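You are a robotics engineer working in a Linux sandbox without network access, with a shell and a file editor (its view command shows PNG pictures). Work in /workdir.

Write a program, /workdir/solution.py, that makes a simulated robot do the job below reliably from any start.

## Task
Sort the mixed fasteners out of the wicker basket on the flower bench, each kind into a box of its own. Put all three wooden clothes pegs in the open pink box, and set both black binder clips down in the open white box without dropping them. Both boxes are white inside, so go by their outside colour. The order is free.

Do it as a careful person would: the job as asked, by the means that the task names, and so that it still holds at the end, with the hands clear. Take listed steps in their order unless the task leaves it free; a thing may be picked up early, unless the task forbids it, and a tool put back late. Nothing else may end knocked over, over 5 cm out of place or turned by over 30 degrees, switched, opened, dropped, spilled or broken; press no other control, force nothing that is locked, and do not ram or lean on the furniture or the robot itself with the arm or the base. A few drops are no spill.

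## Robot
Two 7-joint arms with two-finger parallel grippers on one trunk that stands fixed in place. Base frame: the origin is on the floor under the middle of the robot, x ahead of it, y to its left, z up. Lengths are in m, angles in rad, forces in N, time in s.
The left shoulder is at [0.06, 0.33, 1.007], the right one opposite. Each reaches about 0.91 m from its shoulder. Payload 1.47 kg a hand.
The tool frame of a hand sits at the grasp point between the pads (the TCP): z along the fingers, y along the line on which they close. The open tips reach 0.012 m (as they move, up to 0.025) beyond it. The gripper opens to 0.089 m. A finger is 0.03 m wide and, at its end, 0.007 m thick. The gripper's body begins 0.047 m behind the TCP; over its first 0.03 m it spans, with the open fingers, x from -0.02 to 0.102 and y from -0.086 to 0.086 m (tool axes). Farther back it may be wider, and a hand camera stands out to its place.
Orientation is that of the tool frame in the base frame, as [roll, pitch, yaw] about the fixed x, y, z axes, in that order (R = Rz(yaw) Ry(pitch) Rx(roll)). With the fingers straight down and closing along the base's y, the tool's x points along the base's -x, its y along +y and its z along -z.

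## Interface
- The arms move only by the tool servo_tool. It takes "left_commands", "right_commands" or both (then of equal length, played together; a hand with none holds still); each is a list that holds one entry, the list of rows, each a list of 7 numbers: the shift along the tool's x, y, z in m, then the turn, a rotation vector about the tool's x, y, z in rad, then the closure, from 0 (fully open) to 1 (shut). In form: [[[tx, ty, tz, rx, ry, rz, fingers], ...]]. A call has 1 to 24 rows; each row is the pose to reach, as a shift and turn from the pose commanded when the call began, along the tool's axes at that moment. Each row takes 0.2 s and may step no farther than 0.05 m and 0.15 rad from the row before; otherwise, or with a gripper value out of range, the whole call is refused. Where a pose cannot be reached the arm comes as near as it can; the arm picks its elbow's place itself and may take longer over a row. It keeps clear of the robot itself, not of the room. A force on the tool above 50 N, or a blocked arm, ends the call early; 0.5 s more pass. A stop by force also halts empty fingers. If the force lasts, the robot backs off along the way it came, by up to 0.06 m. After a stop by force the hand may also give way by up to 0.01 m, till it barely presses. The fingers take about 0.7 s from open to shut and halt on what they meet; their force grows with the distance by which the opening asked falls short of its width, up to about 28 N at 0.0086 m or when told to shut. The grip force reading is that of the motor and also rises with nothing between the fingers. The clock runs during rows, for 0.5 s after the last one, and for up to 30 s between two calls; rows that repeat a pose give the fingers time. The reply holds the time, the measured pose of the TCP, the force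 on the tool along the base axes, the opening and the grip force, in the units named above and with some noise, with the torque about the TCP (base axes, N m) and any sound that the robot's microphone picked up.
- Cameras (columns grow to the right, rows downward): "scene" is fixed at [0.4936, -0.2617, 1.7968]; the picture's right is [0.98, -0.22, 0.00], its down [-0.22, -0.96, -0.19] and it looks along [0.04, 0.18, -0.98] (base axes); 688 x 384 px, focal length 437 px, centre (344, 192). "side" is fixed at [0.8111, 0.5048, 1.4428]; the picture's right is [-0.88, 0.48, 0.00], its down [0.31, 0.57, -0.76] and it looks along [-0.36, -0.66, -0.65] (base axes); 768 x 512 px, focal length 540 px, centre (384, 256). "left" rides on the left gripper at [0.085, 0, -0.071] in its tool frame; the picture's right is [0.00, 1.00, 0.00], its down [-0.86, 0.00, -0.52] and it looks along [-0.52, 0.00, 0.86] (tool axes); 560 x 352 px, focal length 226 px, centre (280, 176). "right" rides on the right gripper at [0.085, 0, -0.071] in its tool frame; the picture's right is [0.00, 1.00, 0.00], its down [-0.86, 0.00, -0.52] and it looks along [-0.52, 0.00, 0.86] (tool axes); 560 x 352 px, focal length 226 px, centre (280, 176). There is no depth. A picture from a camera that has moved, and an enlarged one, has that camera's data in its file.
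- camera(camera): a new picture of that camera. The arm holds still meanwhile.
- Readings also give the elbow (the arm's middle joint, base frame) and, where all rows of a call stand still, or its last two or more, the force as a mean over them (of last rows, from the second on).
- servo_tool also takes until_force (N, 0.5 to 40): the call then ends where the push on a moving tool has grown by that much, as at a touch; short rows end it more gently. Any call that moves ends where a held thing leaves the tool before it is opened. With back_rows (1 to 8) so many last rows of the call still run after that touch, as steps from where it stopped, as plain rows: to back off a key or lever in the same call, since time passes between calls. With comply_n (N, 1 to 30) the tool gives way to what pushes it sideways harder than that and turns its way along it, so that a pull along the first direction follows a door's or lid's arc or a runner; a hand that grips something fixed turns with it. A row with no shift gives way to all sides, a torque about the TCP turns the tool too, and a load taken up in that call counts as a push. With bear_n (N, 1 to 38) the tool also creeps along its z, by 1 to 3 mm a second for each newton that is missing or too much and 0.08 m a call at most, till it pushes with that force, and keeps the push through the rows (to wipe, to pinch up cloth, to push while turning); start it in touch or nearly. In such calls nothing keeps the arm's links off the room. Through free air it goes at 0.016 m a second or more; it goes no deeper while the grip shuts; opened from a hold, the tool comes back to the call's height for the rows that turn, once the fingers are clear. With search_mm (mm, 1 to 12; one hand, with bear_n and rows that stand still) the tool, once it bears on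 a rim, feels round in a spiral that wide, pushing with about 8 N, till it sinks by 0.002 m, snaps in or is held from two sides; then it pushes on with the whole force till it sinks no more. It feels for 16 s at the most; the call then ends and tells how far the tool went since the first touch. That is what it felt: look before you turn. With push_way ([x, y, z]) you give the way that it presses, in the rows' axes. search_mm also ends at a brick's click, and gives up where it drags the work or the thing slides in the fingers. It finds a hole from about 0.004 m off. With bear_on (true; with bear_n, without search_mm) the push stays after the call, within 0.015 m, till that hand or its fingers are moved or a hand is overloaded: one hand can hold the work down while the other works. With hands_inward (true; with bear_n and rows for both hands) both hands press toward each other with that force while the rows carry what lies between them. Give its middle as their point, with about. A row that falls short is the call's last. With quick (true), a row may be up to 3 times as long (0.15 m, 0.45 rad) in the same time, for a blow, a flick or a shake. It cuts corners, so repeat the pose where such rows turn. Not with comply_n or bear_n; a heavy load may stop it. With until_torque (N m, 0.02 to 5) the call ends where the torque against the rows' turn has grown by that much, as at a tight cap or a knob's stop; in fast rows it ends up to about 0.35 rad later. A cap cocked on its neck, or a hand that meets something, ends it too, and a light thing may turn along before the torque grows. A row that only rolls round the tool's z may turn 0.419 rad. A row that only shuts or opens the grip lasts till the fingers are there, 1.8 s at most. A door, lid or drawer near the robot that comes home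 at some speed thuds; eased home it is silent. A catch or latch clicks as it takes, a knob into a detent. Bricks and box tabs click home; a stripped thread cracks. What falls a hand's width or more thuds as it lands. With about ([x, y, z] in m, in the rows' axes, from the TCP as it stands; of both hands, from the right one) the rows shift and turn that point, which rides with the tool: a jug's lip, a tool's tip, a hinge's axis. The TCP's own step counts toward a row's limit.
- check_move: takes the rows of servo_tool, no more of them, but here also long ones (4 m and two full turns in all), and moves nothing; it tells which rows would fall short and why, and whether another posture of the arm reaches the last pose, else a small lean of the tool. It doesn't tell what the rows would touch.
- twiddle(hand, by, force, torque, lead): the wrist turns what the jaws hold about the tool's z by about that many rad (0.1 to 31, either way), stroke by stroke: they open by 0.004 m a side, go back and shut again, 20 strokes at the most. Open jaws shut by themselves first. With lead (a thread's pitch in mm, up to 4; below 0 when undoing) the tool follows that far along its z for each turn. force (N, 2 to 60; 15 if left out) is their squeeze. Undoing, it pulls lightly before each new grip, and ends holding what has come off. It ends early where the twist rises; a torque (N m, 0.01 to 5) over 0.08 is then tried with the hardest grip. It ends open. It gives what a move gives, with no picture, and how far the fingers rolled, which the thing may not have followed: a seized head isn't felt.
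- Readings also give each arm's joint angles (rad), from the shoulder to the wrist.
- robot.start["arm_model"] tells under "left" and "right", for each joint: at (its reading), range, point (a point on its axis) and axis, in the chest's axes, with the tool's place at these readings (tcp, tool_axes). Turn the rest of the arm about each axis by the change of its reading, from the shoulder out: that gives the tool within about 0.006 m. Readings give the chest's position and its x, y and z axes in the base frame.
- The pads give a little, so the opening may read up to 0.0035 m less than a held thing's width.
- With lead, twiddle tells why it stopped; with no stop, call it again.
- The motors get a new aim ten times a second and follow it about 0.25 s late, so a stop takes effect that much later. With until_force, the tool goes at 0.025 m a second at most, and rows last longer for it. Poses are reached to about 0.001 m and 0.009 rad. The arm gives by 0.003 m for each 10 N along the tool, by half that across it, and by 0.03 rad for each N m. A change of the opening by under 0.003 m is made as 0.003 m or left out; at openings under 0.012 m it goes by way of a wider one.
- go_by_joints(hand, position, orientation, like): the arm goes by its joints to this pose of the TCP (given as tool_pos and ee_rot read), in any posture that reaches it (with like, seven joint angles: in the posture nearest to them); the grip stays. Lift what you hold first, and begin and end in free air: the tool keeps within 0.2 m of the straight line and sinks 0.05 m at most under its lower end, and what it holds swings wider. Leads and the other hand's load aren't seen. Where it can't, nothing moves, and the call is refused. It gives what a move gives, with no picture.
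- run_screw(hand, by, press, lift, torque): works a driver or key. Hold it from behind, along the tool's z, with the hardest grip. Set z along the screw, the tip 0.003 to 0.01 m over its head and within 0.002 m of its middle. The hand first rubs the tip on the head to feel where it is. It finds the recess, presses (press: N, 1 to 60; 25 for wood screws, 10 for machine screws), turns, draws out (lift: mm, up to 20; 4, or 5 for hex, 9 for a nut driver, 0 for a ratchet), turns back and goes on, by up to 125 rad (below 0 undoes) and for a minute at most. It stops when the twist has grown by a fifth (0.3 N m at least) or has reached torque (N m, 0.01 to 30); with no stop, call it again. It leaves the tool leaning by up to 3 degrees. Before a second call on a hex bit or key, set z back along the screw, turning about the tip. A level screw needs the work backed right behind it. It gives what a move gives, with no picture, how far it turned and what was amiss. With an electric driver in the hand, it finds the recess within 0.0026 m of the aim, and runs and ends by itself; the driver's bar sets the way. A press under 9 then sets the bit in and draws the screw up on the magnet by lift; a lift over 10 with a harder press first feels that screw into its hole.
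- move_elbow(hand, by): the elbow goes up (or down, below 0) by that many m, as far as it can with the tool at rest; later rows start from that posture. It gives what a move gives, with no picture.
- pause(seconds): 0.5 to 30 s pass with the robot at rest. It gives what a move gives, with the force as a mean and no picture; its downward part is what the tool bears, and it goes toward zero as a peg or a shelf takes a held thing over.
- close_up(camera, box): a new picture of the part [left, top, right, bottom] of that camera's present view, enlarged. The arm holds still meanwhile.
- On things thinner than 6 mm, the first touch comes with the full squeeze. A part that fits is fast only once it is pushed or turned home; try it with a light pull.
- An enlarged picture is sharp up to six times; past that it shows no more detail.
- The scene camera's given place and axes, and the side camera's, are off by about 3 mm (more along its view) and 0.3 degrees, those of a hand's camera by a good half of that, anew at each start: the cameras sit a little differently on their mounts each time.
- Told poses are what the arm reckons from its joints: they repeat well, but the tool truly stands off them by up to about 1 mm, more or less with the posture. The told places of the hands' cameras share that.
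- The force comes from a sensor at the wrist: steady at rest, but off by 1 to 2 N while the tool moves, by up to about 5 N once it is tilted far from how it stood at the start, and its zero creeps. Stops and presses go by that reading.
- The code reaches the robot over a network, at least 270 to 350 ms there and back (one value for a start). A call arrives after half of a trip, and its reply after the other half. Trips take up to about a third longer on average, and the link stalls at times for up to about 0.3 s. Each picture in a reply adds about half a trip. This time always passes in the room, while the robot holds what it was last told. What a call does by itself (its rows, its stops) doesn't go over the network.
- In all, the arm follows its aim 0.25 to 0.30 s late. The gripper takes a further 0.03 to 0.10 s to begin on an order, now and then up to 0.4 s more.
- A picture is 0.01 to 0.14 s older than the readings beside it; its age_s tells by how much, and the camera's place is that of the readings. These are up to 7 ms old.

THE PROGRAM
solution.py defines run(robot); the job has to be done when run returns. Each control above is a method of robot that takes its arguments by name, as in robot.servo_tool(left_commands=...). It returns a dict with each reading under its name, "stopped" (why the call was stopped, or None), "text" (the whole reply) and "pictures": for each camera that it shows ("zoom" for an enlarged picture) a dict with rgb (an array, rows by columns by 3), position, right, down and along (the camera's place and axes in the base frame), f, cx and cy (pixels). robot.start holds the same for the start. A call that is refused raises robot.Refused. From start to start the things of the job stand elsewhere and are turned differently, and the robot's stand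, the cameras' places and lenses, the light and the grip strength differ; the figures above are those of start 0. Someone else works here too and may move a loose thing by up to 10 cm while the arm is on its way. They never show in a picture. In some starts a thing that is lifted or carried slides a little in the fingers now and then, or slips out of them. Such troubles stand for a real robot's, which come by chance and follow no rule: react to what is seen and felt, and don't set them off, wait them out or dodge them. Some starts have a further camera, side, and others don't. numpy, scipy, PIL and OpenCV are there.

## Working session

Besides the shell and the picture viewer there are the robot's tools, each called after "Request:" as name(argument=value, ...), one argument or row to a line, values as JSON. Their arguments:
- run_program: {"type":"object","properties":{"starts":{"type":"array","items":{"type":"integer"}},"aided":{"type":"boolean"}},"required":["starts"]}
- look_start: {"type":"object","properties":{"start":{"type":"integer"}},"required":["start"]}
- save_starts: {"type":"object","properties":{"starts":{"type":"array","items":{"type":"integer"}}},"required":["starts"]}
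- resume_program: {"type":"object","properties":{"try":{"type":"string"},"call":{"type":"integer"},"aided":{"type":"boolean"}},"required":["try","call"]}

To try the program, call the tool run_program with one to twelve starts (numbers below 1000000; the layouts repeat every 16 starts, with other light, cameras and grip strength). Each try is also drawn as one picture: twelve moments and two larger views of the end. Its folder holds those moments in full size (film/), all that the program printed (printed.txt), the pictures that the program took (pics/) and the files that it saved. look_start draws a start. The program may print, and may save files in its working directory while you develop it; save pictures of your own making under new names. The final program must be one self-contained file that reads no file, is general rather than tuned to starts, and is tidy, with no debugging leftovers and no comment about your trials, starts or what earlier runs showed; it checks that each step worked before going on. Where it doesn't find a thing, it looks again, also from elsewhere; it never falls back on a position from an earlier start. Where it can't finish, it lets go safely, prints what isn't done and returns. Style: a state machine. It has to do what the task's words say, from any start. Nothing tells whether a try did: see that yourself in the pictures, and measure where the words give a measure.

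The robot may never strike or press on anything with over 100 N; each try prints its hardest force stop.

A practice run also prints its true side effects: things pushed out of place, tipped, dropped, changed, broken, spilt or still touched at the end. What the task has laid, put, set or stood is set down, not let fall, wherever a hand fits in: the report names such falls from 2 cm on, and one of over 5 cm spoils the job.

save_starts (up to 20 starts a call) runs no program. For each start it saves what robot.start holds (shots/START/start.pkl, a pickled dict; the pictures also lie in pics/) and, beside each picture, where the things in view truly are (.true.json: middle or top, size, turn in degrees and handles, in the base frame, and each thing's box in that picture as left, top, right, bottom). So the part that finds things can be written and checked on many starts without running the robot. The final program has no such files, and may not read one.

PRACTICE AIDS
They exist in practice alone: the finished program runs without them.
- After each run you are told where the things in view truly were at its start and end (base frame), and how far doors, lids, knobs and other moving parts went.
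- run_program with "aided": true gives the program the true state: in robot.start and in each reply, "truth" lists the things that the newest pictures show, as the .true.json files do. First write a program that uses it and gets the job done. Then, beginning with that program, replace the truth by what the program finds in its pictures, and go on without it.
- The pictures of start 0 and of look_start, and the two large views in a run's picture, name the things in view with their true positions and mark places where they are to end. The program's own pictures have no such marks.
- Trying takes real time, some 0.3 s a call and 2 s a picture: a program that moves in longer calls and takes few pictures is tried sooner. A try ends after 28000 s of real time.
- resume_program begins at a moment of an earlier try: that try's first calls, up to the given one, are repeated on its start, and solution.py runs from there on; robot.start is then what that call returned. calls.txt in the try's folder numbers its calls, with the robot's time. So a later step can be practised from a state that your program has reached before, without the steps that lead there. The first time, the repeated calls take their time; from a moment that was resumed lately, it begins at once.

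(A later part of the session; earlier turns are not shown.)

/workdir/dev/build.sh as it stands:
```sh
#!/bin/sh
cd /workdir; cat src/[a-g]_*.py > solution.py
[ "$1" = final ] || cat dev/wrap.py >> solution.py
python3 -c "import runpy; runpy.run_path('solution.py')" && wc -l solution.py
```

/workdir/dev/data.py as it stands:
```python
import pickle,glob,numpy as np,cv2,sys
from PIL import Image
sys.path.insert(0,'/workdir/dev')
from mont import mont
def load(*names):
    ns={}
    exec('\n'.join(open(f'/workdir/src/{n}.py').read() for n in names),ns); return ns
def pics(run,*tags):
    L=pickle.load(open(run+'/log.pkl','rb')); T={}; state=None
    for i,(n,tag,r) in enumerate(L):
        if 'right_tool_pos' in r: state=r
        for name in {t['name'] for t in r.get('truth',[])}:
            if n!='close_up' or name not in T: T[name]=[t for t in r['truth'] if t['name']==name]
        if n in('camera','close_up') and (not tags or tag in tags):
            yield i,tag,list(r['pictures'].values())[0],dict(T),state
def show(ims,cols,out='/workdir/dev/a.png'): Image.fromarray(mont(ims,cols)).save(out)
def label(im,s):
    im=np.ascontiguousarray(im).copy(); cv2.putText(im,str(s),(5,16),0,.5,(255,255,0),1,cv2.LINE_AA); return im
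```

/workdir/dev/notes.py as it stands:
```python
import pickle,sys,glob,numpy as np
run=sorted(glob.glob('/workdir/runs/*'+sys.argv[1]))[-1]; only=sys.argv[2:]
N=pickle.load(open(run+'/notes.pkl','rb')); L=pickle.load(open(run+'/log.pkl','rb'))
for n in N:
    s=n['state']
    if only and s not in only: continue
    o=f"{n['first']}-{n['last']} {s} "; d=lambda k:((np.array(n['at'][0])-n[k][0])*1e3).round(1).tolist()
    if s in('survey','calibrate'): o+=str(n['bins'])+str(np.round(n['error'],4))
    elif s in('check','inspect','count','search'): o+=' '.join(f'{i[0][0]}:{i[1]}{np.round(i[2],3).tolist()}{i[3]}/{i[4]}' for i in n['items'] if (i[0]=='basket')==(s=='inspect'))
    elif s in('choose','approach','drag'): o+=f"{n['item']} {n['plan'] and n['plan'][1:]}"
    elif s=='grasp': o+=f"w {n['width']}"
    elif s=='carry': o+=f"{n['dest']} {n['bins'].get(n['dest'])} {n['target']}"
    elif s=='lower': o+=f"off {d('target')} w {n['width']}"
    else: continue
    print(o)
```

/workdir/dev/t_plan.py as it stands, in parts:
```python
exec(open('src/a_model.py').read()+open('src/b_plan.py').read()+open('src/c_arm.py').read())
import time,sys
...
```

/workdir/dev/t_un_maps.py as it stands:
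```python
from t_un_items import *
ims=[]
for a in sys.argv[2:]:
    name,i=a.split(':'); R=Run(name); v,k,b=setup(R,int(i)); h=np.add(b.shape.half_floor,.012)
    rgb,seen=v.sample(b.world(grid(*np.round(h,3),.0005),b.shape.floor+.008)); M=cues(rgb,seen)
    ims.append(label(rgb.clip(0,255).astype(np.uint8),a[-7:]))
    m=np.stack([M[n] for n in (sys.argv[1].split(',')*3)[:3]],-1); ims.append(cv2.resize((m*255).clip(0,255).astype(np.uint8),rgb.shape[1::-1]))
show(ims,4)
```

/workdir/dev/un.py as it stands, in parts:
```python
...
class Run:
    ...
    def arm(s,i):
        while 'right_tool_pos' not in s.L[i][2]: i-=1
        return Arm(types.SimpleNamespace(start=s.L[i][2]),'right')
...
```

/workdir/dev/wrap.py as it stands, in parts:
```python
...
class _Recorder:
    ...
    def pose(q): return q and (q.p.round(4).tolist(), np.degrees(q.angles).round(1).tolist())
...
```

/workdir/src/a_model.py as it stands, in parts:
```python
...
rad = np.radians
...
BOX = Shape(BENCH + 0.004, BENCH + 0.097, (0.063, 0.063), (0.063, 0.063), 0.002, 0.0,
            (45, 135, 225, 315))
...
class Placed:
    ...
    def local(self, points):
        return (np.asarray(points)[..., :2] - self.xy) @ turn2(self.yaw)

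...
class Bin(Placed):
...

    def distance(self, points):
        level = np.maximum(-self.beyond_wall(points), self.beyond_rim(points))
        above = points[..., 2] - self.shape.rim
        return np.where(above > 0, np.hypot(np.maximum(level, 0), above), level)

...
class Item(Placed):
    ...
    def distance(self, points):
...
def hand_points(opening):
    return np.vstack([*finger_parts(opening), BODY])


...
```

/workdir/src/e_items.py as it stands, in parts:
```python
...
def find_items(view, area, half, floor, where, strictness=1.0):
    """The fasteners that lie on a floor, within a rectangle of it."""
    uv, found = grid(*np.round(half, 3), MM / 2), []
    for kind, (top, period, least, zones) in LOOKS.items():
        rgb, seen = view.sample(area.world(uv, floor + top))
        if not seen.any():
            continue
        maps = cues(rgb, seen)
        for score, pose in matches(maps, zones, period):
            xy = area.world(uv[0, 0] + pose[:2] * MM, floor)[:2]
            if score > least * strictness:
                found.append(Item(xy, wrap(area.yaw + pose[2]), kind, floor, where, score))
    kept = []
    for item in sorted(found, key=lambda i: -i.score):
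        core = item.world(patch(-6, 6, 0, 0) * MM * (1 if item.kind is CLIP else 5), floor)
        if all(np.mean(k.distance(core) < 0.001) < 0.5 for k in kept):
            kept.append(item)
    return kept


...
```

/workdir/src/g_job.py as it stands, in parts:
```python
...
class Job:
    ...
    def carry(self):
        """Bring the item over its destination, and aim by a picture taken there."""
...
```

```bash
cd /workdir; dev/build.sh; for s in 51 54 56; do python3 dev/notes.py 014_start$s carry lower | cut -c1-150; echo; done
```

```text
1314 solution.py
21-23 carry pink ([0.5716, -0.4371], 70.7) ([0.5878, -0.453, 0.7768], [25.7, 10.0, -14.0])
24-26 lower off [0.1, -0.5, -3.8] w 0.0097
43-45 carry pink ([0.5699, -0.4329], 70.5) ([0.5676, -0.4103, 0.7768], [25.5, 10.0, 14.0])
46-48 lower off [0.2, -0.4, -3.1] w 0.0097
65-69 carry white ([0.5212, -0.2505], 0.2) ([0.5357, -0.2359, 0.772], [45.2, 20.0, 0.0])
70-72 lower off [0.1, 0.3, 0.5] w 0.0319
89-93 carry pink ([0.5696, -0.4338], 70.6) ([0.5813, -0.4282, 0.7804], [25.6, 15.0, 0.0])
94-96 lower off [0.2, 0.1, 1.1] w 0.0105
113-118 carry white ([0.5208, -0.2513], 0.1) ([0.5178, -0.2543, 0.7763], [-134.9, 5.0, 0.0])
119-121 lower off [0.5, 0.2, 2.8] w 0.0328

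25-27 carry pink ([0.4884, -0.3843], 64.8) ([0.5029, -0.4017, 0.7768], [19.8, 10.0, -14.0])
28-30 lower off [0.0, -0.3, -2.4] w 0.0096
47-49 carry pink ([0.488, -0.3831], 64.9) ([0.488, -0.3604, 0.7768], [19.9, 10.0, 14.0])
50-52 lower off [0.7, -0.4, -2.7] w 0.0096
69-73 carry white ([0.4315, -0.1631], 4.5) ([0.4159, -0.1498, 0.772], [139.5, 20.0, 0.0])
74-76 lower off [0.5, 0.4, 0.5] w 0.032
93-97 carry pink ([0.4876, -0.3842], 64.8) ([0.4998, -0.3798, 0.7804], [19.8, 15.0, 0.0])
98-100 lower off [-0.3, -0.5, -1.2] w 0.0096
117-121 carry white ([0.4315, -0.1633], 4.5) ([0.4347, -0.1661, 0.7763], [-40.5, 5.0, 0.0])
122-124 lower off [0.6, 0.0, 2.4] w 0.0328

23-25 carry pink ([0.5265, -0.3883], 8.6) ([0.5139, -0.3694, 0.7768], [53.6, 10.0, 14.0])
26-28 lower off [0.2, -0.5, -3.1] w 0.0097
45-49 carry pink ([0.5258, -0.389], 8.5) ([0.5475, -0.3955, 0.7768], [53.5, 10.0, -14.0])
50-52 lower off [0.1, -0.1, -2.7] w 0.0097
69-73 carry white ([0.4994, -0.1723], 76.5) ([0.5169, -0.1616, 0.772], [31.5, 20.0, 0.0])
74-76 lower off [-0.5, -0.1, 0.1] w 0.0321
93-97 carry pink ([0.5258, -0.389], 8.5) ([0.5335, -0.3786, 0.7804], [53.5, 15.0, 0.0])
98-100 lower off [-0.1, -0.5, 0.5] w 0.0099
117-121 carry white ([0.4995, -0.1725], 76.5) ([0.4896, -0.1847, 0.7792], [-58.5, 5.0, -14.0])
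122-124 lower off [0.1, -0.3, -3.3] w 0.0332
```

```bash
cd /workdir/dev; cat > t_touch.py <<'E'
from un import *
for name in sys.argv[1:]:
    R=Run(name)
    for n in R.N:
        if n['state']!='lower': continue
        b=n['bins'][n['dest']]; b=Bin(np.array(b[0]),rad(b[1]),BOX); o=f"{R.name[-2:]} {n['first']} {n['item'][1]} roll {n['target'][1][2]:.0f}"
        for i in range(n['first'],n['last']+3):
            if R.L[i][0]!='servo_tool': continue
            a=R.arm(i); r=R.L[i][2]; P=hand_points(a.width); d=b.distance(a.pose.carry(P)); k=d.argmin()
            o+=f" | F{np.round(r['right_contact_force'],1).tolist()}"
            if i==n['last']+1: o+=f" gap {d.min()*1e3:.1f} at {(P[k]*1e3).round().tolist()}"
        print(o)
E
python3 t_touch.py 014_start51 014_start54 014_start56 | cut -c1-220
```

```text
51 24 P roll -14 | F[-0.4, -0.2, -0.2] | F[-0.7, -0.4, 0.6] | F[-0.8, -1.3, 1.8] gap 7.0 at [-8.0, 62.0, -42.0] | F[-0.6, -0.1, -0.3]
51 46 P roll 14 | F[-0.8, 0.0, 0.3] | F[-0.9, -0.2, -0.1] | F[-0.9, 0.0, 0.6] gap 7.2 at [8.0, -62.0, -42.0] | F[-1.2, -0.2, 0.1]
51 70 C roll 0 | F[-1.2, -0.1, 0.2] | F[-0.8, -0.3, 0.2] | F[-1.0, -0.5, -0.1] gap 4.2 at [8.0, -71.0, -49.0] | F[-1.1, -0.2, -0.1]
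51 94 P roll 0 | F[-0.5, -0.4, 0.0] | F[-0.8, 0.0, 0.9] | F[-0.6, -0.1, 0.2] gap 10.8 at [-57.0, -18.0, -83.0] | F[-1.0, -0.2, -0.2]
51 119 C roll 0 | F[0.0, -0.3, -0.2] | F[-0.4, 0.2, 0.4] | F[-0.4, -0.1, -0.4] gap 6.3 at [-8.0, -71.0, -49.0] | F[0.1, -0.2, -0.3]
54 28 P roll -14 | F[0.1, -0.3, 0.0] | F[0.3, -0.1, 0.5] | F[0.2, -0.1, 0.1] gap 6.7 at [-8.0, 62.0, -42.0] | F[0.1, -0.2, -0.2]
54 50 P roll 14 | F[0.3, -0.1, 0.1] | F[0.4, -0.1, 0.5] | F[0.3, -0.1, 0.1] gap 7.0 at [8.0, -62.0, -42.0] | F[0.3, -0.4, 0.2]
54 74 C roll 0 | F[0.2, -0.2, 0.2] | F[0.0, -0.5, 0.7] | F[0.4, -0.3, 0.1] gap 3.9 at [8.0, 71.0, -49.0] | F[0.1, -0.1, 0.2]
54 98 P roll 0 | F[0.4, -0.3, 0.2] | F[0.3, -0.3, 0.6] | F[0.3, -0.4, 0.3] gap 9.2 at [-57.0, 18.0, -83.0] | F[0.1, -0.1, 0.1]
54 122 C roll 0 | F[0.2, -0.2, 0.4] | F[0.0, 0.1, 1.0] | F[0.4, -0.1, 0.5] gap 6.4 at [8.0, -71.0, -49.0] | F[0.3, -0.2, 0.4]
56 26 P roll 14 | F[-0.2, 0.0, 0.0] | F[-0.2, -0.4, 0.7] | F[-0.7, 0.4, 1.1] gap 7.2 at [-8.0, -62.0, -42.0] | F[0.0, -0.1, -0.1]
56 50 P roll -14 | F[-0.1, -0.1, -0.1] | F[-0.3, -0.5, 0.9] | F[0.0, -0.1, 0.2] gap 6.9 at [8.0, 62.0, -42.0] | F[-0.4, 0.2, 0.2]
56 74 C roll 0 | F[-0.2, -0.2, 0.1] | F[0.0, -0.2, 0.5] | F[-0.3, -0.1, 0.2] gap 4.9 at [8.0, 71.0, -49.0] | F[-0.2, -0.3, 0.2]
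56 98 P roll 0 | F[-0.2, -0.2, 0.1] | F[-0.2, -0.4, 0.0] | F[-0.2, 0.1, 0.3] gap 10.4 at [-57.0, 18.0, -83.0] | F[0.0, -0.3, 0.1]
56 122 C roll -14 | F[0.4, 0.1, -0.2] | F[0.1, 0.0, 0.3] | F[0.0, 0.2, 0.2] gap 7.1 at [8.0, 71.0, -49.0] | F[0.3, 0.5, 0.3]
```

Request:
run_program(
  starts=[49,57,58,59,60,61,62,63],
)

```text
start 49: the program ran to its end; ended at 396 s after 143 calls; force stops 0; side effects: none; picture: runs/015_start49/film.png
truly, at the start (base frame, m): clothes peg middle [0.525, 0.08, 0.751], turned -90.0 degrees; gift box middle [0.5, -0.386, 0.788], turned -70.0 degrees; clothes peg middle [0.585, 0.01, 0.751], turned -90.0 degrees; clothes peg middle [0.55, 0.16, 0.751], turned -90.0 degrees; binder clip middle [0.58, 0.095, 0.751], turned -90.0 degrees; gift box middle [0.436, -0.183, 0.788], turned -79.0 degrees; binder clip middle [0.53, 0.01, 0.751], turned -90.0 degrees; wicker basket middle [0.53, 0.1, 0.805], turned -90.0 degrees; clothes peg jaw middle [0.525, 0.076, 0.76], turned to -0.0 degrees (shut 0.0, open 17.0); binder clip jaw middle [0.53, 0.006, 0.761], turned to -0.0 degrees (shut 0.0, open 28.0); clothes peg jaw middle [0.55, 0.156, 0.76], turned to -0.0 degrees (shut 0.0, open 17.0); binder clip jaw middle [0.58, 0.091, 0.761], turned to -0.0 degrees (shut 0.0, open 28.0); clothes peg jaw middle [0.585, 0.006, 0.76], turned to -0.0 degrees (shut 0.0, open 17.0)
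truly, at the end (base frame, m): clothes peg middle [0.53, -0.39, 0.747], turned -113.0 degrees; gift box middle [0.5, -0.386, 0.788], turned -71.0 degrees; clothes peg middle [0.48, -0.363, 0.747], turned -119.0 degrees; clothes peg middle [0.511, -0.359, 0.747], turned -115.0 degrees; binder clip middle [0.425, -0.201, 0.747], turned 57.0 degrees; gift box middle [0.436, -0.183, 0.788], turned -79.0 degrees; binder clip middle [0.461, -0.146, 0.747], turned -125.0 degrees; binder clip jaw middle [0.428, -0.197, 0.757], turned to -0.0 degrees (shut 0.0, open 28.0); binder clip jaw middle [0.459, -0.15, 0.757], turned to -0.0 degrees (shut 0.0, open 28.0); clothes peg jaw middle [0.478, -0.367, 0.756], turned to -0.0 degrees (shut 0.0, open 17.0); clothes peg jaw middle [0.509, -0.362, 0.756], turned to -0.0 degrees (shut 0.0, open 17.0); clothes peg jaw middle [0.528, -0.394, 0.756], turned to -0.0 degrees (shut 0.0, open 17.0); wicker basket middle [0.53, 0.1, 0.805], turned -90.0 degrees
truly, parts that move: clothes peg jaw turns from 0 (shut) to 17 (open) degrees: -0 at the start, -0 to -0 on the way, -0 at the end; binder clip jaw turns from 0 (shut) to 28 (open) degrees: -0 at the start, -0 to -0 on the way, -0 at the end; clothes peg jaw turns from 0 (shut) to 17 (open) degrees: -0 at the start, -0 to -0 on the way, -0 at the end; binder clip jaw turns from 0 (shut) to 28 (open) degrees: -0 at the start, -0 to -0 on the way, -0 at the end; clothes peg jaw turns from 0 (shut) to 17 (open) degrees: -0 at the start, -0 to -0 on the way, -0 at the end; tool drawer slides from 0 (shut) to 300 (open) mm: 0 at the start, 0 to 0 on the way, 0 at the end; ribbon drawer slides from 0 (shut) to 300 (open) mm: 0 at the start, 0 to 0 on the way, 0 at the end; clothes peg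 jaw turns from 0 (shut) to 17 (open) degrees: -0 at the start, -0 to -0 on the way, -0 at the end
Done: three pegs are in the pink box and two clips in the white one.
su grP grP+ grC+ grP+ grP+ grC+ co

start 57: the program ran to its end; ended at 373 s after 141 calls; force stops 0; side effects: none; picture: runs/015_start57/film.png
truly, at the start (base frame, m): clothes peg middle [0.525, 0.03, 0.751], turned -90.0 degrees; gift box middle [0.63, -0.25, 0.788], turned -90.0 degrees; clothes peg middle [0.585, -0.04, 0.751], turned -90.0 degrees; clothes peg middle [0.55, 0.11, 0.751], turned -90.0 degrees; binder clip middle [0.58, 0.045, 0.751], turned -90.0 degrees; gift box middle [0.451, -0.336, 0.788], turned -3.0 degrees; binder clip middle [0.53, -0.04, 0.751], turned -90.0 degrees; wicker basket middle [0.53, 0.05, 0.805], turned -90.0 degrees; clothes peg jaw middle [0.55, 0.105, 0.76], turned to -0.0 degrees (shut 0.0, open 17.0); clothes peg jaw middle [0.525, 0.025, 0.76], turned to -0.0 degrees (shut 0.0, open 17.0); binder clip jaw middle [0.53, -0.045, 0.761], turned to -0.0 degrees (shut 0.0, open 28.0); binder clip jaw middle [0.58, 0.04, 0.761], turned to -0.0 degrees (shut 0.0, open 28.0); clothes peg jaw middle [0.585, -0.045, 0.76], turned to -0.0 degrees (shut 0.0, open 17.0)
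truly, at the end (base frame, m): clothes peg middle [0.615, -0.221, 0.747], turned -136.0 degrees; gift box middle [0.629, -0.249, 0.788], turned -90.0 degrees; clothes peg middle [0.641, -0.235, 0.747], turned -135.0 degrees; clothes peg middle [0.656, -0.262, 0.747], turned -133.0 degrees; binder clip middle [0.438, -0.348, 0.747], turned 43.0 degrees; gift box middle [0.451, -0.336, 0.788], turned -3.0 degrees; binder clip middle [0.481, -0.308, 0.747], turned -139.0 degrees; binder clip jaw middle [0.441, -0.345, 0.757], turned to -0.0 degrees (shut 0.0, open 28.0); binder clip jaw middle [0.478, -0.311, 0.757], turned to -0.0 degrees (shut 0.0, open 28.0); clothes peg jaw middle [0.612, -0.224, 0.756], turned to -0.0 degrees (shut 0.0, open 17.0); clothes peg jaw middle [0.638, -0.237, 0.756], turned to -0.0 degrees (shut 0.0, open 17.0); clothes peg jaw middle [0.653, -0.265, 0.756], turned to -0.0 degrees (shut 0.0, open 17.0)
truly, parts that move: clothes peg jaw turns from 0 (shut) to 17 (open) degrees: -0 at the start, -0 to -0 on the way, -0 at the end; clothes peg jaw turns from 0 (shut) to 17 (open) degrees: -0 at the start, -0 to -0 on the way, -0 at the end; binder clip jaw turns from 0 (shut) to 28 (open) degrees: -0 at the start, -0 to -0 on the way, -0 at the end; binder clip jaw turns from 0 (shut) to 28 (open) degrees: -0 at the start, -0 to -0 on the way, -0 at the end; clothes peg jaw turns from 0 (shut) to 17 (open) degrees: -0 at the start, -0 to -0 on the way, -0 at the end; binder clip jaw turns from 0 (shut) to 28 (open) degrees: -0 at the start, -0 to -0 on the way, -0 at the end; tool drawer slides from 0 (shut) to 300 (open) mm: 0 at the start, 0 to 0 on the way, 0 at the end; clothes peg jaw turns from 0 (shut) to 17 (open) degrees: -0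 at the start, -0 to -0 on the way, -0 at the end
Done: three pegs are in the pink box and two clips in the white one.
su grP+ grP grP+ grC+ grP+ grC+ co

start 58: the program ran to its end; ended at 375 s after 141 calls; force stops 0; side effects: none; picture: runs/015_start58/film.png
truly, at the start (base frame, m): clothes peg middle [0.475, 0.08, 0.751], turned -90.0 degrees; gift box middle [0.563, -0.173, 0.788], turned -14.0 degrees; clothes peg middle [0.535, 0.01, 0.751], turned -90.0 degrees; clothes peg middle [0.5, 0.16, 0.751], turned -90.0 degrees; binder clip middle [0.53, 0.095, 0.751], turned -90.0 degrees; gift box middle [0.392, -0.357, 0.788], turned -172.0 degrees; binder clip middle [0.48, 0.01, 0.751], turned -90.0 degrees; wicker basket middle [0.48, 0.1, 0.805], turned -90.0 degrees; clothes peg jaw middle [0.475, 0.075, 0.76], turned to -0.0 degrees (shut 0.0, open 17.0); clothes peg jaw middle [0.5, 0.155, 0.76], turned to -0.0 degrees (shut 0.0, open 17.0); binder clip jaw middle [0.53, 0.09, 0.761], turned to -0.0 degrees (shut 0.0, open 28.0); binder clip jaw middle [0.48, 0.005, 0.761], turned to -0.0 degrees (shut 0.0, open 28.0); clothes peg jaw middle [0.535, 0.005, 0.76], turned to -0.0 degrees (shut 0.0, open 17.0)
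truly, at the end (base frame, m): clothes peg middle [0.588, -0.195, 0.747], turned -148.0 degrees; gift box middle [0.564, -0.174, 0.788], turned -14.0 degrees; clothes peg middle [0.583, -0.164, 0.747], turned -150.0 degrees; clothes peg middle [0.558, -0.144, 0.747], turned -151.0 degrees; binder clip middle [0.382, -0.374, 0.747], turned 55.0 degrees; gift box middle [0.392, -0.357, 0.788], turned -172.0 degrees; binder clip middle [0.419, -0.322, 0.747], turned -127.0 degrees; binder clip jaw middle [0.385, -0.37, 0.757], turned to -0.0 degrees (shut 0.0, open 28.0); binder clip jaw middle [0.416, -0.325, 0.757], turned to -0.0 degrees (shut 0.0, open 28.0); clothes peg jaw middle [0.584, -0.197, 0.756], turned to -0.0 degrees (shut 0.0, open 17.0); clothes peg jaw middle [0.554, -0.146, 0.756], turned to -0.0 degrees (shut 0.0, open 17.0); clothes peg jaw middle [0.58, -0.166, 0.756], turned to -0.0 degrees (shut 0.0, open 17.0)
truly, parts that move: clothes peg jaw turns from 0 (shut) to 17 (open) degrees: -0 at the start, -0 to -0 on the way, -0 at the end; clothes peg jaw turns from 0 (shut) to 17 (open) degrees: -0 at the start, -0 to -0 on the way, -0 at the end; binder clip jaw turns from 0 (shut) to 28 (open) degrees: -0 at the start, -0 to -0 on the way, -0 at the end; binder clip jaw turns from 0 (shut) to 28 (open) degrees: -0 at the start, -0 to -0 on the way, -0 at the end; clothes peg jaw turns from 0 (shut) to 17 (open) degrees: -0 at the start, -0 to -0 on the way, -0 at the end; binder clip jaw turns from 0 (shut) to 28 (open) degrees: -0 at the start, -0 to -0 on the way, -0 at the end; tool drawer slides from 0 (shut) to 300 (open) mm: 0 at the start, 0 to 0 on the way, 0 at the end; ribbon drawer slides from 0 (shut) to 300 (open) mm: 0 at the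 start, 0 to 0 on the way, 0 at the end
Done: three pegs are in the pink box and two clips in the white one.
su grP+ grP grP+ grC+ grP+ grC+ co

start 59: the program ran to its end; ended at 349 s after 130 calls; force stops 0; side effects: none; picture: runs/015_start59/film.png
truly, at the start (base frame, m): clothes peg middle [0.525, 0.08, 0.751], turned -90.0 degrees; gift box middle [0.63, -0.2, 0.788], turned -90.0 degrees; clothes peg middle [0.585, 0.01, 0.751], turned -90.0 degrees; clothes peg middle [0.55, 0.16, 0.751], turned -90.0 degrees; binder clip middle [0.58, 0.095, 0.751], turned -90.0 degrees; gift box middle [0.471, -0.372, 0.788], turned -94.0 degrees; binder clip middle [0.53, 0.01, 0.751], turned -90.0 degrees; wicker basket middle [0.53, 0.1, 0.805], turned -90.0 degrees; clothes peg jaw middle [0.525, 0.075, 0.76], turned to -0.0 degrees (shut 0.0, open 17.0); clothes peg jaw middle [0.55, 0.155, 0.76], turned to -0.0 degrees (shut 0.0, open 17.0); binder clip jaw middle [0.53, 0.005, 0.761], turned to -0.0 degrees (shut 0.0, open 28.0); binder clip jaw middle [0.58, 0.09, 0.761], turned to -0.0 degrees (shut 0.0, open 28.0); clothes peg jaw middle [0.585, 0.005, 0.76], turned to -0.0 degrees (shut 0.0, open 17.0)
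truly, at the end (base frame, m): clothes peg middle [0.617, -0.173, 0.747], turned -137.0 degrees; gift box middle [0.629, -0.2, 0.788], turned -90.0 degrees; clothes peg middle [0.643, -0.185, 0.747], turned -135.0 degrees; clothes peg middle [0.657, -0.212, 0.747], turned -134.0 degrees; binder clip middle [0.455, -0.39, 0.747], turned 43.0 degrees; gift box middle [0.471, -0.372, 0.788], turned -94.0 degrees; binder clip middle [0.504, -0.345, 0.747], turned -139.0 degrees; binder clip jaw middle [0.458, -0.386, 0.757], turned to -0.0 degrees (shut 0.0, open 28.0); binder clip jaw middle [0.501, -0.348, 0.757], turned to -0.0 degrees (shut 0.0, open 28.0); clothes peg jaw middle [0.614, -0.176, 0.756], turned to -0.0 degrees (shut 0.0, open 17.0); clothes peg jaw middle [0.654, -0.215, 0.756], turned to -0.0 degrees (shut 0.0, open 17.0); clothes peg jaw middle [0.64, -0.188, 0.756], turned to -0.0 degrees (shut 0.0, open 17.0)
truly, parts that move: clothes peg jaw turns from 0 (shut) to 17 (open) degrees: -0 at the start, -0 to -0 on the way, -0 at the end; clothes peg jaw turns from 0 (shut) to 17 (open) degrees: -0 at the start, -0 to -0 on the way, -0 at the end; binder clip jaw turns from 0 (shut) to 28 (open) degrees: -0 at the start, -0 to -0 on the way, -0 at the end; binder clip jaw turns from 0 (shut) to 28 (open) degrees: -0 at the start, -0 to -0 on the way, -0 at the end; clothes peg jaw turns from 0 (shut) to 17 (open) degrees: -0 at the start, -0 to -0 on the way, -0 at the end; binder clip jaw turns from 0 (shut) to 28 (open) degrees: -0 at the start, -0 to -0 on the way, -0 at the end; tool drawer slides from 0 (shut) to 300 (open) mm: 0 at the start, 0 to 0 on the way, 0 at the end; ribbon drawer slides from 0 (shut) to 300 (open) mm: 0 at the start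, 0 to 0 on the way, 0 at the end
Done: three pegs are in the pink box and two clips in the white one.
su grP+ grP+ grC+ grP+ grC+ co

start 60: the program ran to its end; ended at 375 s after 141 calls; force stops 0; side effects: none; picture: runs/015_start60/film.png
truly, at the start (base frame, m): clothes peg middle [0.525, 0.08, 0.751], turned -90.0 degrees; gift box middle [0.63, -0.2, 0.788], turned -90.0 degrees; clothes peg middle [0.585, 0.01, 0.751], turned -90.0 degrees; clothes peg middle [0.55, 0.16, 0.751], turned -90.0 degrees; binder clip middle [0.58, 0.095, 0.751], turned -90.0 degrees; gift box middle [0.477, -0.257, 0.788], turned -179.0 degrees; binder clip middle [0.53, 0.01, 0.751], turned -90.0 degrees; binder clip jaw middle [0.53, 0.005, 0.761], turned to -0.0 degrees (shut 0.0, open 28.0); clothes peg jaw middle [0.585, 0.005, 0.76], turned to -0.0 degrees (shut 0.0, open 17.0); wicker basket middle [0.53, 0.1, 0.805], turned -90.0 degrees; clothes peg jaw middle [0.525, 0.075, 0.76], turned to -0.0 degrees (shut 0.0, open 17.0); clothes peg jaw middle [0.55, 0.155, 0.76], turned to -0.0 degrees (shut 0.0, open 17.0); binder clip jaw middle [0.58, 0.09, 0.761], turned to -0.0 degrees (shut 0.0, open 28.0)
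truly, at the end (base frame, m): clothes peg middle [0.657, -0.213, 0.747], turned -133.0 degrees; gift box middle [0.629, -0.199, 0.788], turned -90.0 degrees; clothes peg middle [0.639, -0.18, 0.747], turned -130.0 degrees; clothes peg middle [0.618, -0.171, 0.747], turned -137.0 degrees; binder clip middle [0.466, -0.274, 0.747], turned 48.0 degrees; gift box middle [0.477, -0.257, 0.788], turned -179.0 degrees; binder clip middle [0.508, -0.225, 0.747], turned -133.0 degrees; binder clip jaw middle [0.469, -0.271, 0.757], turned to -0.0 degrees (shut 0.0, open 28.0); binder clip jaw middle [0.505, -0.228, 0.757], turned to -0.0 degrees (shut 0.0, open 28.0); clothes peg jaw middle [0.615, -0.174, 0.756], turned to -0.0 degrees (shut 0.0, open 17.0); clothes peg jaw middle [0.636, -0.183, 0.756], turned to -0.0 degrees (shut 0.0, open 17.0); clothes peg jaw middle [0.654, -0.216, 0.756], turned to -0.0 degrees (shut 0.0, open 17.0)
truly, parts that move: binder clip jaw turns from 0 (shut) to 28 (open) degrees: -0 at the start, -0 to -0 on the way, -0 at the end; clothes peg jaw turns from 0 (shut) to 17 (open) degrees: -0 at the start, -0 to -0 on the way, -0 at the end; clothes peg jaw turns from 0 (shut) to 17 (open) degrees: -0 at the start, -0 to -0 on the way, -0 at the end; clothes peg jaw turns from 0 (shut) to 17 (open) degrees: -0 at the start, -0 to -0 on the way, -0 at the end; binder clip jaw turns from 0 (shut) to 28 (open) degrees: -0 at the start, -0 to -0 on the way, -0 at the end; tool drawer slides from 0 (shut) to 300 (open) mm: 0 at the start, 0 to 0 on the way, 0 at the end; binder clip jaw turns from 0 (shut) to 28 (open) degrees: -0 at the start, -0 to -0 on the way, -0 at the end; ribbon drawer slides from 0 (shut) to 300 (open) mm: 0 at the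 start, 0 to 0 on the way, 0 at the end
Done: three pegs are in the pink box and two clips in the white one.
su grP+ grP grP+ grC+ grP+ grC+ co

start 61: the program ran to its end; ended at 587 s after 230 calls; force stops 0; side effects: none; picture: runs/015_start61/film.png
truly, at the start (base frame, m): clothes peg middle [0.525, 0.08, 0.751], turned -90.0 degrees; gift box middle [0.63, -0.2, 0.788], turned -90.0 degrees; clothes peg middle [0.585, 0.01, 0.751], turned -90.0 degrees; clothes peg middle [0.55, 0.16, 0.751], turned -90.0 degrees; binder clip middle [0.58, 0.095, 0.751], turned -90.0 degrees; gift box middle [0.446, -0.202, 0.788], turned -29.0 degrees; binder clip middle [0.53, 0.01, 0.751], turned -90.0 degrees; wicker basket middle [0.53, 0.1, 0.805], turned -90.0 degrees; clothes peg jaw middle [0.55, 0.156, 0.76], turned to -0.0 degrees (shut 0.0, open 17.0); clothes peg jaw middle [0.525, 0.076, 0.76], turned to -0.0 degrees (shut 0.0, open 17.0); binder clip jaw middle [0.58, 0.091, 0.761], turned to -0.0 degrees (shut 0.0, open 28.0); binder clip jaw middle [0.53, 0.006, 0.761], turned to -0.0 degrees (shut 0.0, open 28.0)
truly, at the end (base frame, m): clothes peg middle [0.618, -0.174, 0.747], turned -137.0 degrees; gift box middle [0.63, -0.2, 0.788], turned -90.0 degrees; clothes peg middle [0.639, -0.197, 0.747], turned -135.0 degrees; clothes peg middle [0.662, -0.216, 0.747], turned -126.0 degrees; binder clip middle [0.453, -0.223, 0.747], turned 107.0 degrees; gift box middle [0.446, -0.202, 0.788], turned -29.0 degrees; binder clip middle [0.435, -0.161, 0.747], turned -74.0 degrees; binder clip jaw middle [0.436, -0.166, 0.757], turned to -0.0 degrees (shut 0.0, open 28.0); binder clip jaw middle [0.452, -0.219, 0.757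], turned to -0.0 degrees (shut 0.0, open 28.0); clothes peg jaw middle [0.615, -0.177, 0.756], turned to -0.0 degrees (shut 0.0, open 17.0); clothes peg jaw middle [0.636, -0.2, 0.756], turned to -0.0 degrees (shut 0.0, open 17.0); clothes peg jaw middle [0.66, -0.219, 0.756], turned to -0.0 degrees (shut 0.0, open 17.0); wicker basket middle [0.53, 0.1, 0.805], turned -90.0 degrees
truly, parts that move: clothes peg jaw turns from 0 (shut) to 17 (open) degrees: -0 at the start, -0 to -0 on the way, -0 at the end; clothes peg jaw turns from 0 (shut) to 17 (open) degrees: -0 at the start, -0 to -0 on the way, -0 at the end; binder clip jaw turns from 0 (shut) to 28 (open) degrees: -0 at the start, -0 to -0 on the way, -0 at the end; binder clip jaw turns from 0 (shut) to 28 (open) degrees: -0 at the start, -0 to -0 on the way, -0 at the end; clothes peg jaw turns from 0 (shut) to 17 (open) degrees: -0 at the start, -0 to -0 on the way, -0 at the end; tool drawer slides from 0 (shut) to 300 (open) mm: 0 at the start, 0 to 0 on the way, 0 at the end; ribbon drawer slides from 0 (shut) to 300 (open) mm: 0 at the start, 0 to 0 on the way, 0 at the end; clothes peg jaw turns from 0 (shut) to 17 (open) degrees: -0 at the start, -0 to -0 on the way, -0 at the end
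Not done: 1 binder clip(s) not seen in the white box.
su grP grP+ grC+ grP+ grP+ grC+ co se co se co se

start 62: the program ran to its end; ended at 352 s after 130 calls; force stops 0; side effects: none; picture: runs/015_start62/film.png
truly, at the start (base frame, m): clothes peg middle [0.475, 0.08, 0.751], turned -90.0 degrees; gift box middle [0.58, -0.2, 0.788], turned -90.0 degrees; clothes peg middle [0.535, 0.01, 0.751], turned -90.0 degrees; clothes peg middle [0.5, 0.16, 0.751], turned -90.0 degrees; binder clip middle [0.53, 0.095, 0.751], turned -90.0 degrees; gift box middle [0.551, -0.4, 0.788], turned -78.0 degrees; binder clip middle [0.48, 0.01, 0.751], turned -90.0 degrees; wicker basket middle [0.48, 0.1, 0.805], turned -90.0 degrees; clothes peg jaw middle [0.5, 0.155, 0.76], turned to -0.0 degrees (shut 0.0, open 17.0); clothes peg jaw middle [0.475, 0.075, 0.76], turned to -0.0 degrees (shut 0.0, open 17.0); binder clip jaw middle [0.53, 0.09, 0.761], turned to -0.0 degrees (shut 0.0, open 28.0); binder clip jaw middle [0.48, 0.005, 0.761], turned to -0.0 degrees (shut 0.0, open 28.0); clothes peg jaw middle [0.535, 0.005, 0.76], turned to -0.0 degrees (shut 0.0, open 17.0)
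truly, at the end (base frame, m): clothes peg middle [0.57, -0.176, 0.747], turned -138.0 degrees; gift box middle [0.583, -0.202, 0.788], turned -90.0 degrees; clothes peg middle [0.598, -0.188, 0.747], turned -137.0 degrees; clothes peg middle [0.61, -0.215, 0.747], turned -134.0 degrees; binder clip middle [0.541, -0.419, 0.747], turned 58.0 degrees; gift box middle [0.551, -0.4, 0.788], turned -78.0 degrees; binder clip middle [0.575, -0.364, 0.747], turned -123.0 degrees; binder clip jaw middle [0.543, -0.415, 0.757], turned to -0.0 degrees (shut 0.0, open 28.0); binder clip jaw middle [0.572, -0.368, 0.757], turned to -0.0 degrees (shut 0.0, open 28.0); clothes peg jaw middle [0.607, -0.218, 0.756], turned to -0.0 degrees (shut 0.0, open 17.0); clothes peg jaw middle [0.595, -0.191, 0.756], turned to -0.0 degrees (shut 0.0, open 17.0); clothes peg jaw middle [0.567, -0.178, 0.756], turned to -0.0 degrees (shut 0.0, open 17.0); gold wrapping sheet middle [0.737, -0.373, 0.747], its own corners [[0.649, -0.301, 0.75], [0.665, -0.462, 0.74], [0.824, -0.448, 0.74], [0.81, -0.284, 0.74]], 100% lying open; small grey offcut middle [0.79, -0.443, 0.747], its own corners [[0.767, -0.378, 0.754], [0.771, -0.446, 0.745], [0.812, -0.554, 0.741], [0.81, -0.393, 0.753]], 100% lying open
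truly, parts that move: clothes peg jaw turns from 0 (shut) to 17 (open) degrees: -0 at the start, -0 to -0 on the way, -0 at the end; clothes peg jaw turns from 0 (shut) to 17 (open) degrees: -0 at the start, -0 to -0 on the way, -0 at the end; binder clip jaw turns from 0 (shut) to 28 (open) degrees: -0 at the start, -0 to -0 on the way, -0 at the end; binder clip jaw turns from 0 (shut) to 28 (open) degrees: -0 at the start, -0 to -0 on the way, -0 at the end; clothes peg jaw turns from 0 (shut) to 17 (open) degrees: -0 at the start, -0 to -0 on the way, -0 at the end; binder clip jaw turns from 0 (shut) to 28 (open) degrees: -0 at the start, -0 to -0 on the way, -0 at the end; tool drawer slides from 0 (shut) to 300 (open) mm: 0 at the start, 0 to 0 on the way, 0 at the end; clothes peg jaw turns from 0 (shut) to 17 (open) degrees: -0 at the start, -0 to -0 on the way, -0 at the end
Done: three pegs are in the pink box and two clips in the white one.
su grP+ grP+ grC+ grP+ grC+ co

start 63: the program ran to its end; ended at 352 s after 132 calls; force stops 0; side effects: none; picture: runs/015_start63/film.png
truly, at the start (base frame, m): clothes peg middle [0.525, 0.03, 0.751], turned -90.0 degrees; gift box middle [0.63, -0.25, 0.788], turned -90.0 degrees; clothes peg middle [0.585, -0.04, 0.751], turned -90.0 degrees; clothes peg middle [0.55, 0.11, 0.751], turned -90.0 degrees; binder clip middle [0.58, 0.045, 0.751], turned -90.0 degrees; gift box middle [0.462, -0.23, 0.788], turned 103.0 degrees; binder clip middle [0.53, -0.04, 0.751], turned -90.0 degrees; binder clip jaw middle [0.53, -0.045, 0.761], turned to -0.0 degrees (shut 0.0, open 28.0); clothes peg jaw middle [0.585, -0.045, 0.76], turned to -0.0 degrees (shut 0.0, open 17.0); wicker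 basket middle [0.53, 0.05, 0.805], turned -90.0 degrees; clothes peg jaw middle [0.525, 0.025, 0.76], turned to -0.0 degrees (shut 0.0, open 17.0); clothes peg jaw middle [0.55, 0.105, 0.76], turned to -0.0 degrees (shut 0.0, open 17.0); binder clip jaw middle [0.58, 0.04, 0.761], turned to -0.0 degrees (shut 0.0, open 28.0)
truly, at the end (base frame, m): clothes peg middle [0.658, -0.264, 0.747], turned -134.0 degrees; gift box middle [0.631, -0.251, 0.788], turned -90.0 degrees; clothes peg middle [0.644, -0.236, 0.747], turned -136.0 degrees; clothes peg middle [0.616, -0.223, 0.747], turned -137.0 degrees; binder clip middle [0.454, -0.247, 0.747], turned 60.0 degrees; gift box middle [0.462, -0.23, 0.788], turned 103.0 degrees; binder clip middle [0.485, -0.192, 0.747], turned -122.0 degrees; binder clip jaw middle [0.456, -0.243, 0.757], turned to -0.0 degrees (shut 0.0, open 28.0); binder clip jaw middle [0.482, -0.196, 0.757], turned to -0.0 degrees (shut 0.0, open 28.0); clothes peg jaw middle [0.613, -0.226, 0.756], turned to -0.0 degrees (shut 0.0, open 17.0); clothes peg jaw middle [0.641, -0.239, 0.756], turned to -0.0 degrees (shut 0.0, open 17.0); clothes peg jaw middle [0.655, -0.267, 0.756], turned to -0.0 degrees (shut 0.0, open 17.0); wicker basket middle [0.53, 0.05, 0.805], turned -90.0 degrees
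truly, parts that move: binder clip jaw turns from 0 (shut) to 28 (open) degrees: -0 at the start, -0 to -0 on the way, -0 at the end; clothes peg jaw turns from 0 (shut) to 17 (open) degrees: -0 at the start, -0 to -0 on the way, -0 at the end; clothes peg jaw turns from 0 (shut) to 17 (open) degrees: -0 at the start, -0 to -0 on the way, -0 at the end; clothes peg jaw turns from 0 (shut) to 17 (open) degrees: -0 at the start, -0 to -0 on the way, -0 at the end; binder clip jaw turns from 0 (shut) to 28 (open) degrees: -0 at the start, -0 to -0 on the way, -0 at the end; binder clip jaw turns from 0 (shut) to 28 (open) degrees: -0 at the start, -0 to -0 on the way, -0 at the end; tool drawer slides from 0 (shut) to 300 (open) mm: 0 at the start, 0 to 0 on the way, 0 at the end; ribbon drawer slides from 0 (shut) to 300 (open) mm: 0 at the start, 0 to 0 on the way, 0 at the end
Done: three pegs are in the pink box and two clips in the white one.
su grP+ grP+ grC+ grP+ grC+ co
```

```bash
cd /workdir/dev; python3 notes.py 015_start61 check count search | cut -c1-200 | tail -9; python3 t_un_items.py white 015
```

```text
86-88 check w:C[0.439, -0.177]108/0.91 p:P[0.661, -0.216]53/0.88 p:P[0.618, -0.174]44/0.86
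108-110 check w:C[0.439, -0.177]108/0.91 p:P[0.618, -0.174]44/0.92 p:P[0.638, -0.198]44/0.9 p:P[0.661, -0.216]53/0.87
131-133 check p:P[0.618, -0.174]44/0.92 p:P[0.638, -0.198]44/0.9 p:P[0.661, -0.216]53/0.87 w:C[0.439, -0.178]107/0.92 w:C[0.448, -0.208]107/0.75
137-142 count p:P[0.618, -0.175]44/0.89 p:P[0.638, -0.198]45/0.88 p:P[0.661, -0.216]53/0.87 w:C[0.447, -0.208]107/0.74
143-214 search p:P[0.638, -0.198]45/0.89 p:P[0.662, -0.216]53/0.88 p:P[0.618, -0.175]44/0.86 w:C[0.447, -0.21]-71/0.72 w:C[0.438, -0.177]105/0.63
215-220 count p:P[0.618, -0.175]44/0.89 p:P[0.638, -0.198]44/0.89 p:P[0.661, -0.216]53/0.87 w:C[0.448, -0.208]107/0.76
221-223 search p:P[0.618, -0.175]44/0.89 p:P[0.638, -0.198]44/0.89 p:P[0.661, -0.216]53/0.87 w:C[0.438, -0.176]106/0.77 w:C[0.448, -0.208]107/0.74
224-229 count p:P[0.618, -0.175]44/0.89 p:P[0.661, -0.216]53/0.87 p:P[0.638, -0.198]44/0.87 w:C[0.447, -0.208]107/0.78
230-229 search p:P[0.618, -0.175]44/0.89 p:P[0.661, -0.216]53/0.87 p:P[0.638, -0.198]44/0.87 w:C[0.447, -0.208]107/0.78
49 66w C0.73@56 | 133w C0.89@56 C0.86@-122 | 142w C0.92@55 C0.69@-121
57 86w C0.87@41 | 131w C0.92@41 C0.79@44 | 140w C0.92@41 C0.59@-135 C0.19@94
58 86w C0.93@53 | 131w C0.94@53 C0.77@-124 | 140w C0.94@52 C0.6@-123
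59 75w C0.91@41 | 120w C0.92@41 C0.7@43 | 129w C0.91@40 C0.5@-135
60 86w C0.85@47 | 131w C0.93@47 C0.8@-131 | 140w C0.92@46 C0.63@-130
61 66w C0.91@108 | 133w C0.92@107 C0.75@107 | 142w C0.74@107 | 220w C0.76@107 | 229w C0.77@107
62 75w C0.92@58 | 120w C0.94@57 C0.76@60 | 129w C0.86@56 C0.65@-123
63 77w C0.86@59 | 122w C0.94@58 C0.84@-119 | 131w C0.93@57 C0.74@-117
```

```bash
cd /workdir/dev; python3 t_un_maps.py black,edge,wire 015_start61:142 015_start61:220 015_start59:129 015_start57:140
```

```text
(no output)
```

View /workdir/dev/a.png

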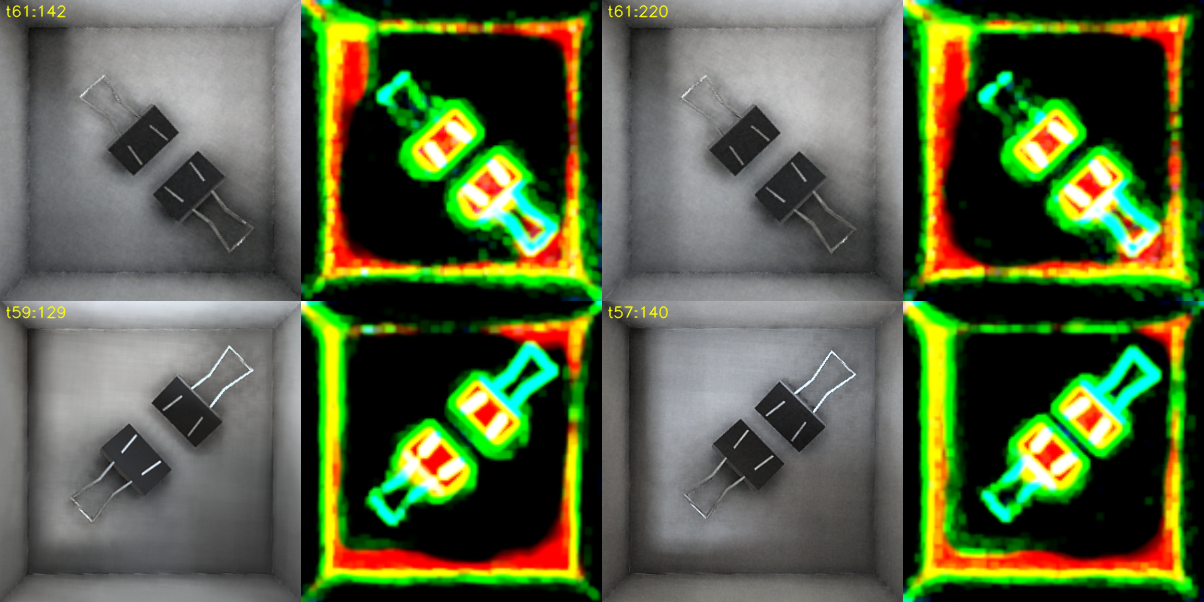

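```bash
cd /workdir; python3 - <<'E'
p='src/a_model.py'; s=open(p).read()
s=s.replace('''    def distance(self, points):
        uv, gaps = self.local(points), []
        for a, b, half, high in self.kind.blocks:
''','''    def distance(self, points, blocks=None):
        uv, gaps = self.local(points), []
        for a, b, half, high in self.kind.blocks[:blocks]:
''')
open(p,'w').write(s)
p='src/e_items.py'; s=open(p).read()
s=s.replace("np.mean(k.distance(core) < 0.001)","np.mean(k.distance(core, blocks=1) < 0.003)")
open(p,'w').write(s)
E
cd dev; python3 t_un_items.py white 013 014 015 | cut -c1-150; for s in 49 57 58 60 61; do python3 notes.py 015_start$s inspect grasp | grep -B1 -A1 "w 0.0$" | cut -c1-160; done
```

```text
50 77w C0.9@45 | 117w C0.91@45 | 144w C0.89@45 C0.67@-136 | 153w C0.79@43 C0.48@-137
48 79w C0.72@25 | 103w C0.92@25 C0.87@119 | 112w C0.87@118 C0.79@23 | 199w C0.88@118 C0.79@24
49 94w C0.74@56
51 77w C0.8@46 | 126w C0.91@46 C0.83@-131 | 135w C0.91@45 C0.68@-129
52 79w C0.93@86 | 128w C0.94@85 C0.77@86 | 137w C0.82@82 C0.71@-91
53 79w C0.9@61 | 128w C0.94@61 C0.79@63 | 137w C0.93@60 C0.74@-115
54 81w C0.88@139 | 129w C0.9@139 C0.76@141 | 138w C0.88@139 C0.8@-38
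55 79w C0.86@38 | 127w C0.91@38 C0.86@-50 | 136w C0.91@38 C0.83@-50
56 81w C0.65@32 | 129w C0.86@-57 C0.86@31 C0.17@-29 | 138w C0.87@31 C0.86@-56
49 66w C0.73@56 | 133w C0.89@56 C0.86@-122 | 142w C0.92@55 C0.69@-121
57 86w C0.87@41 | 131w C0.92@41 C0.79@44 | 140w C0.92@41 C0.59@-135 C0.19@94
58 86w C0.93@53 | 131w C0.94@53 C0.77@-124 | 140w C0.94@52 C0.6@-123
59 75w C0.91@41 | 120w C0.92@41 C0.7@43 | 129w C0.91@40 C0.5@-135
60 86w C0.85@47 | 131w C0.93@47 C0.8@-131 | 140w C0.92@46 C0.63@-130
61 66w C0.91@108 | 133w C0.92@107 C0.75@107 | 142w C0.74@107 C0.68@105 | 220w C0.76@107 C0.67@104 | 229w C0.77@107 C0.7@104
62 75w C0.92@58 | 120w C0.94@57 C0.76@60 | 129w C0.86@56 C0.65@-123
63 77w C0.86@59 | 122w C0.94@58 C0.84@-119 | 131w C0.93@57 C0.74@-117
12-14 inspect b:P[0.524, 0.079]90/0.94 b:P[0.584, 0.011]90/0.92 b:P[0.548, 0.158]90/0.85 b:C[0.578, 0.08]87/0.78 b:C[0.529, -0.002]90/0.76
18-22 grasp w 0.0
23-25 inspect b:P[0.584, 0.01]89/0.93 b:P[0.524, 0.08]90/0.92 b:P[0.594, 0.212]-111/0.88 b:C[0.578, 0.08]87/0.77 b:C[0.53, -0.003]90/0.75
32-34 inspect b:P[0.586, -0.039]90/0.93 b:P[0.526, 0.03]90/0.9 b:C[0.532, -0.051]90/0.73 b:C[0.581, 0.032]86/0.73
38-42 grasp w 0.0
43-45 inspect b:P[0.586, -0.039]90/0.93 b:P[0.525, 0.116]90/0.91 b:C[0.58, 0.032]86/0.75 b:C[0.532, -0.051]91/0.73
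32-34 inspect b:P[0.536, 0.01]89/0.95 b:P[0.476, 0.08]90/0.91 b:C[0.481, -0.001]90/0.77 b:C[0.53, 0.081]87/0.77
38-42 grasp w 0.0
43-45 inspect b:P[0.536, 0.01]90/0.92 b:P[0.497, 0.152]-98/0.88 b:C[0.53, 0.081]87/0.75 b:C[0.481, -0.002]90/0.73
32-34 inspect b:P[0.587, 0.009]90/0.97 b:P[0.527, 0.078]90/0.94 b:C[0.581, 0.079]87/0.81 b:C[0.533, -0.003]90/0.77
38-42 grasp w 0.0
43-45 inspect b:P[0.587, 0.009]90/0.97 b:P[0.548, 0.144]-101/0.88 b:C[0.581, 0.079]87/0.83 b:C[0.532, -0.004]91/0.78
12-14 inspect b:P[0.584, 0.01]90/0.95 b:P[0.524, 0.078]90/0.91 b:P[0.549, 0.158]90/0.89 b:C[0.53, -0.003]90/0.79 b:C[0.579, 0.08]88/0.78
18-22 grasp w 0.0
23-25 inspect b:P[0.584, 0.01]89/0.92 b:P[0.525, 0.08]90/0.9 b:P[0.454, 0.185]126/0.87 b:C[0.578, 0.08]88/0.79 b:C[0.53, -0.002]90/0.77
```

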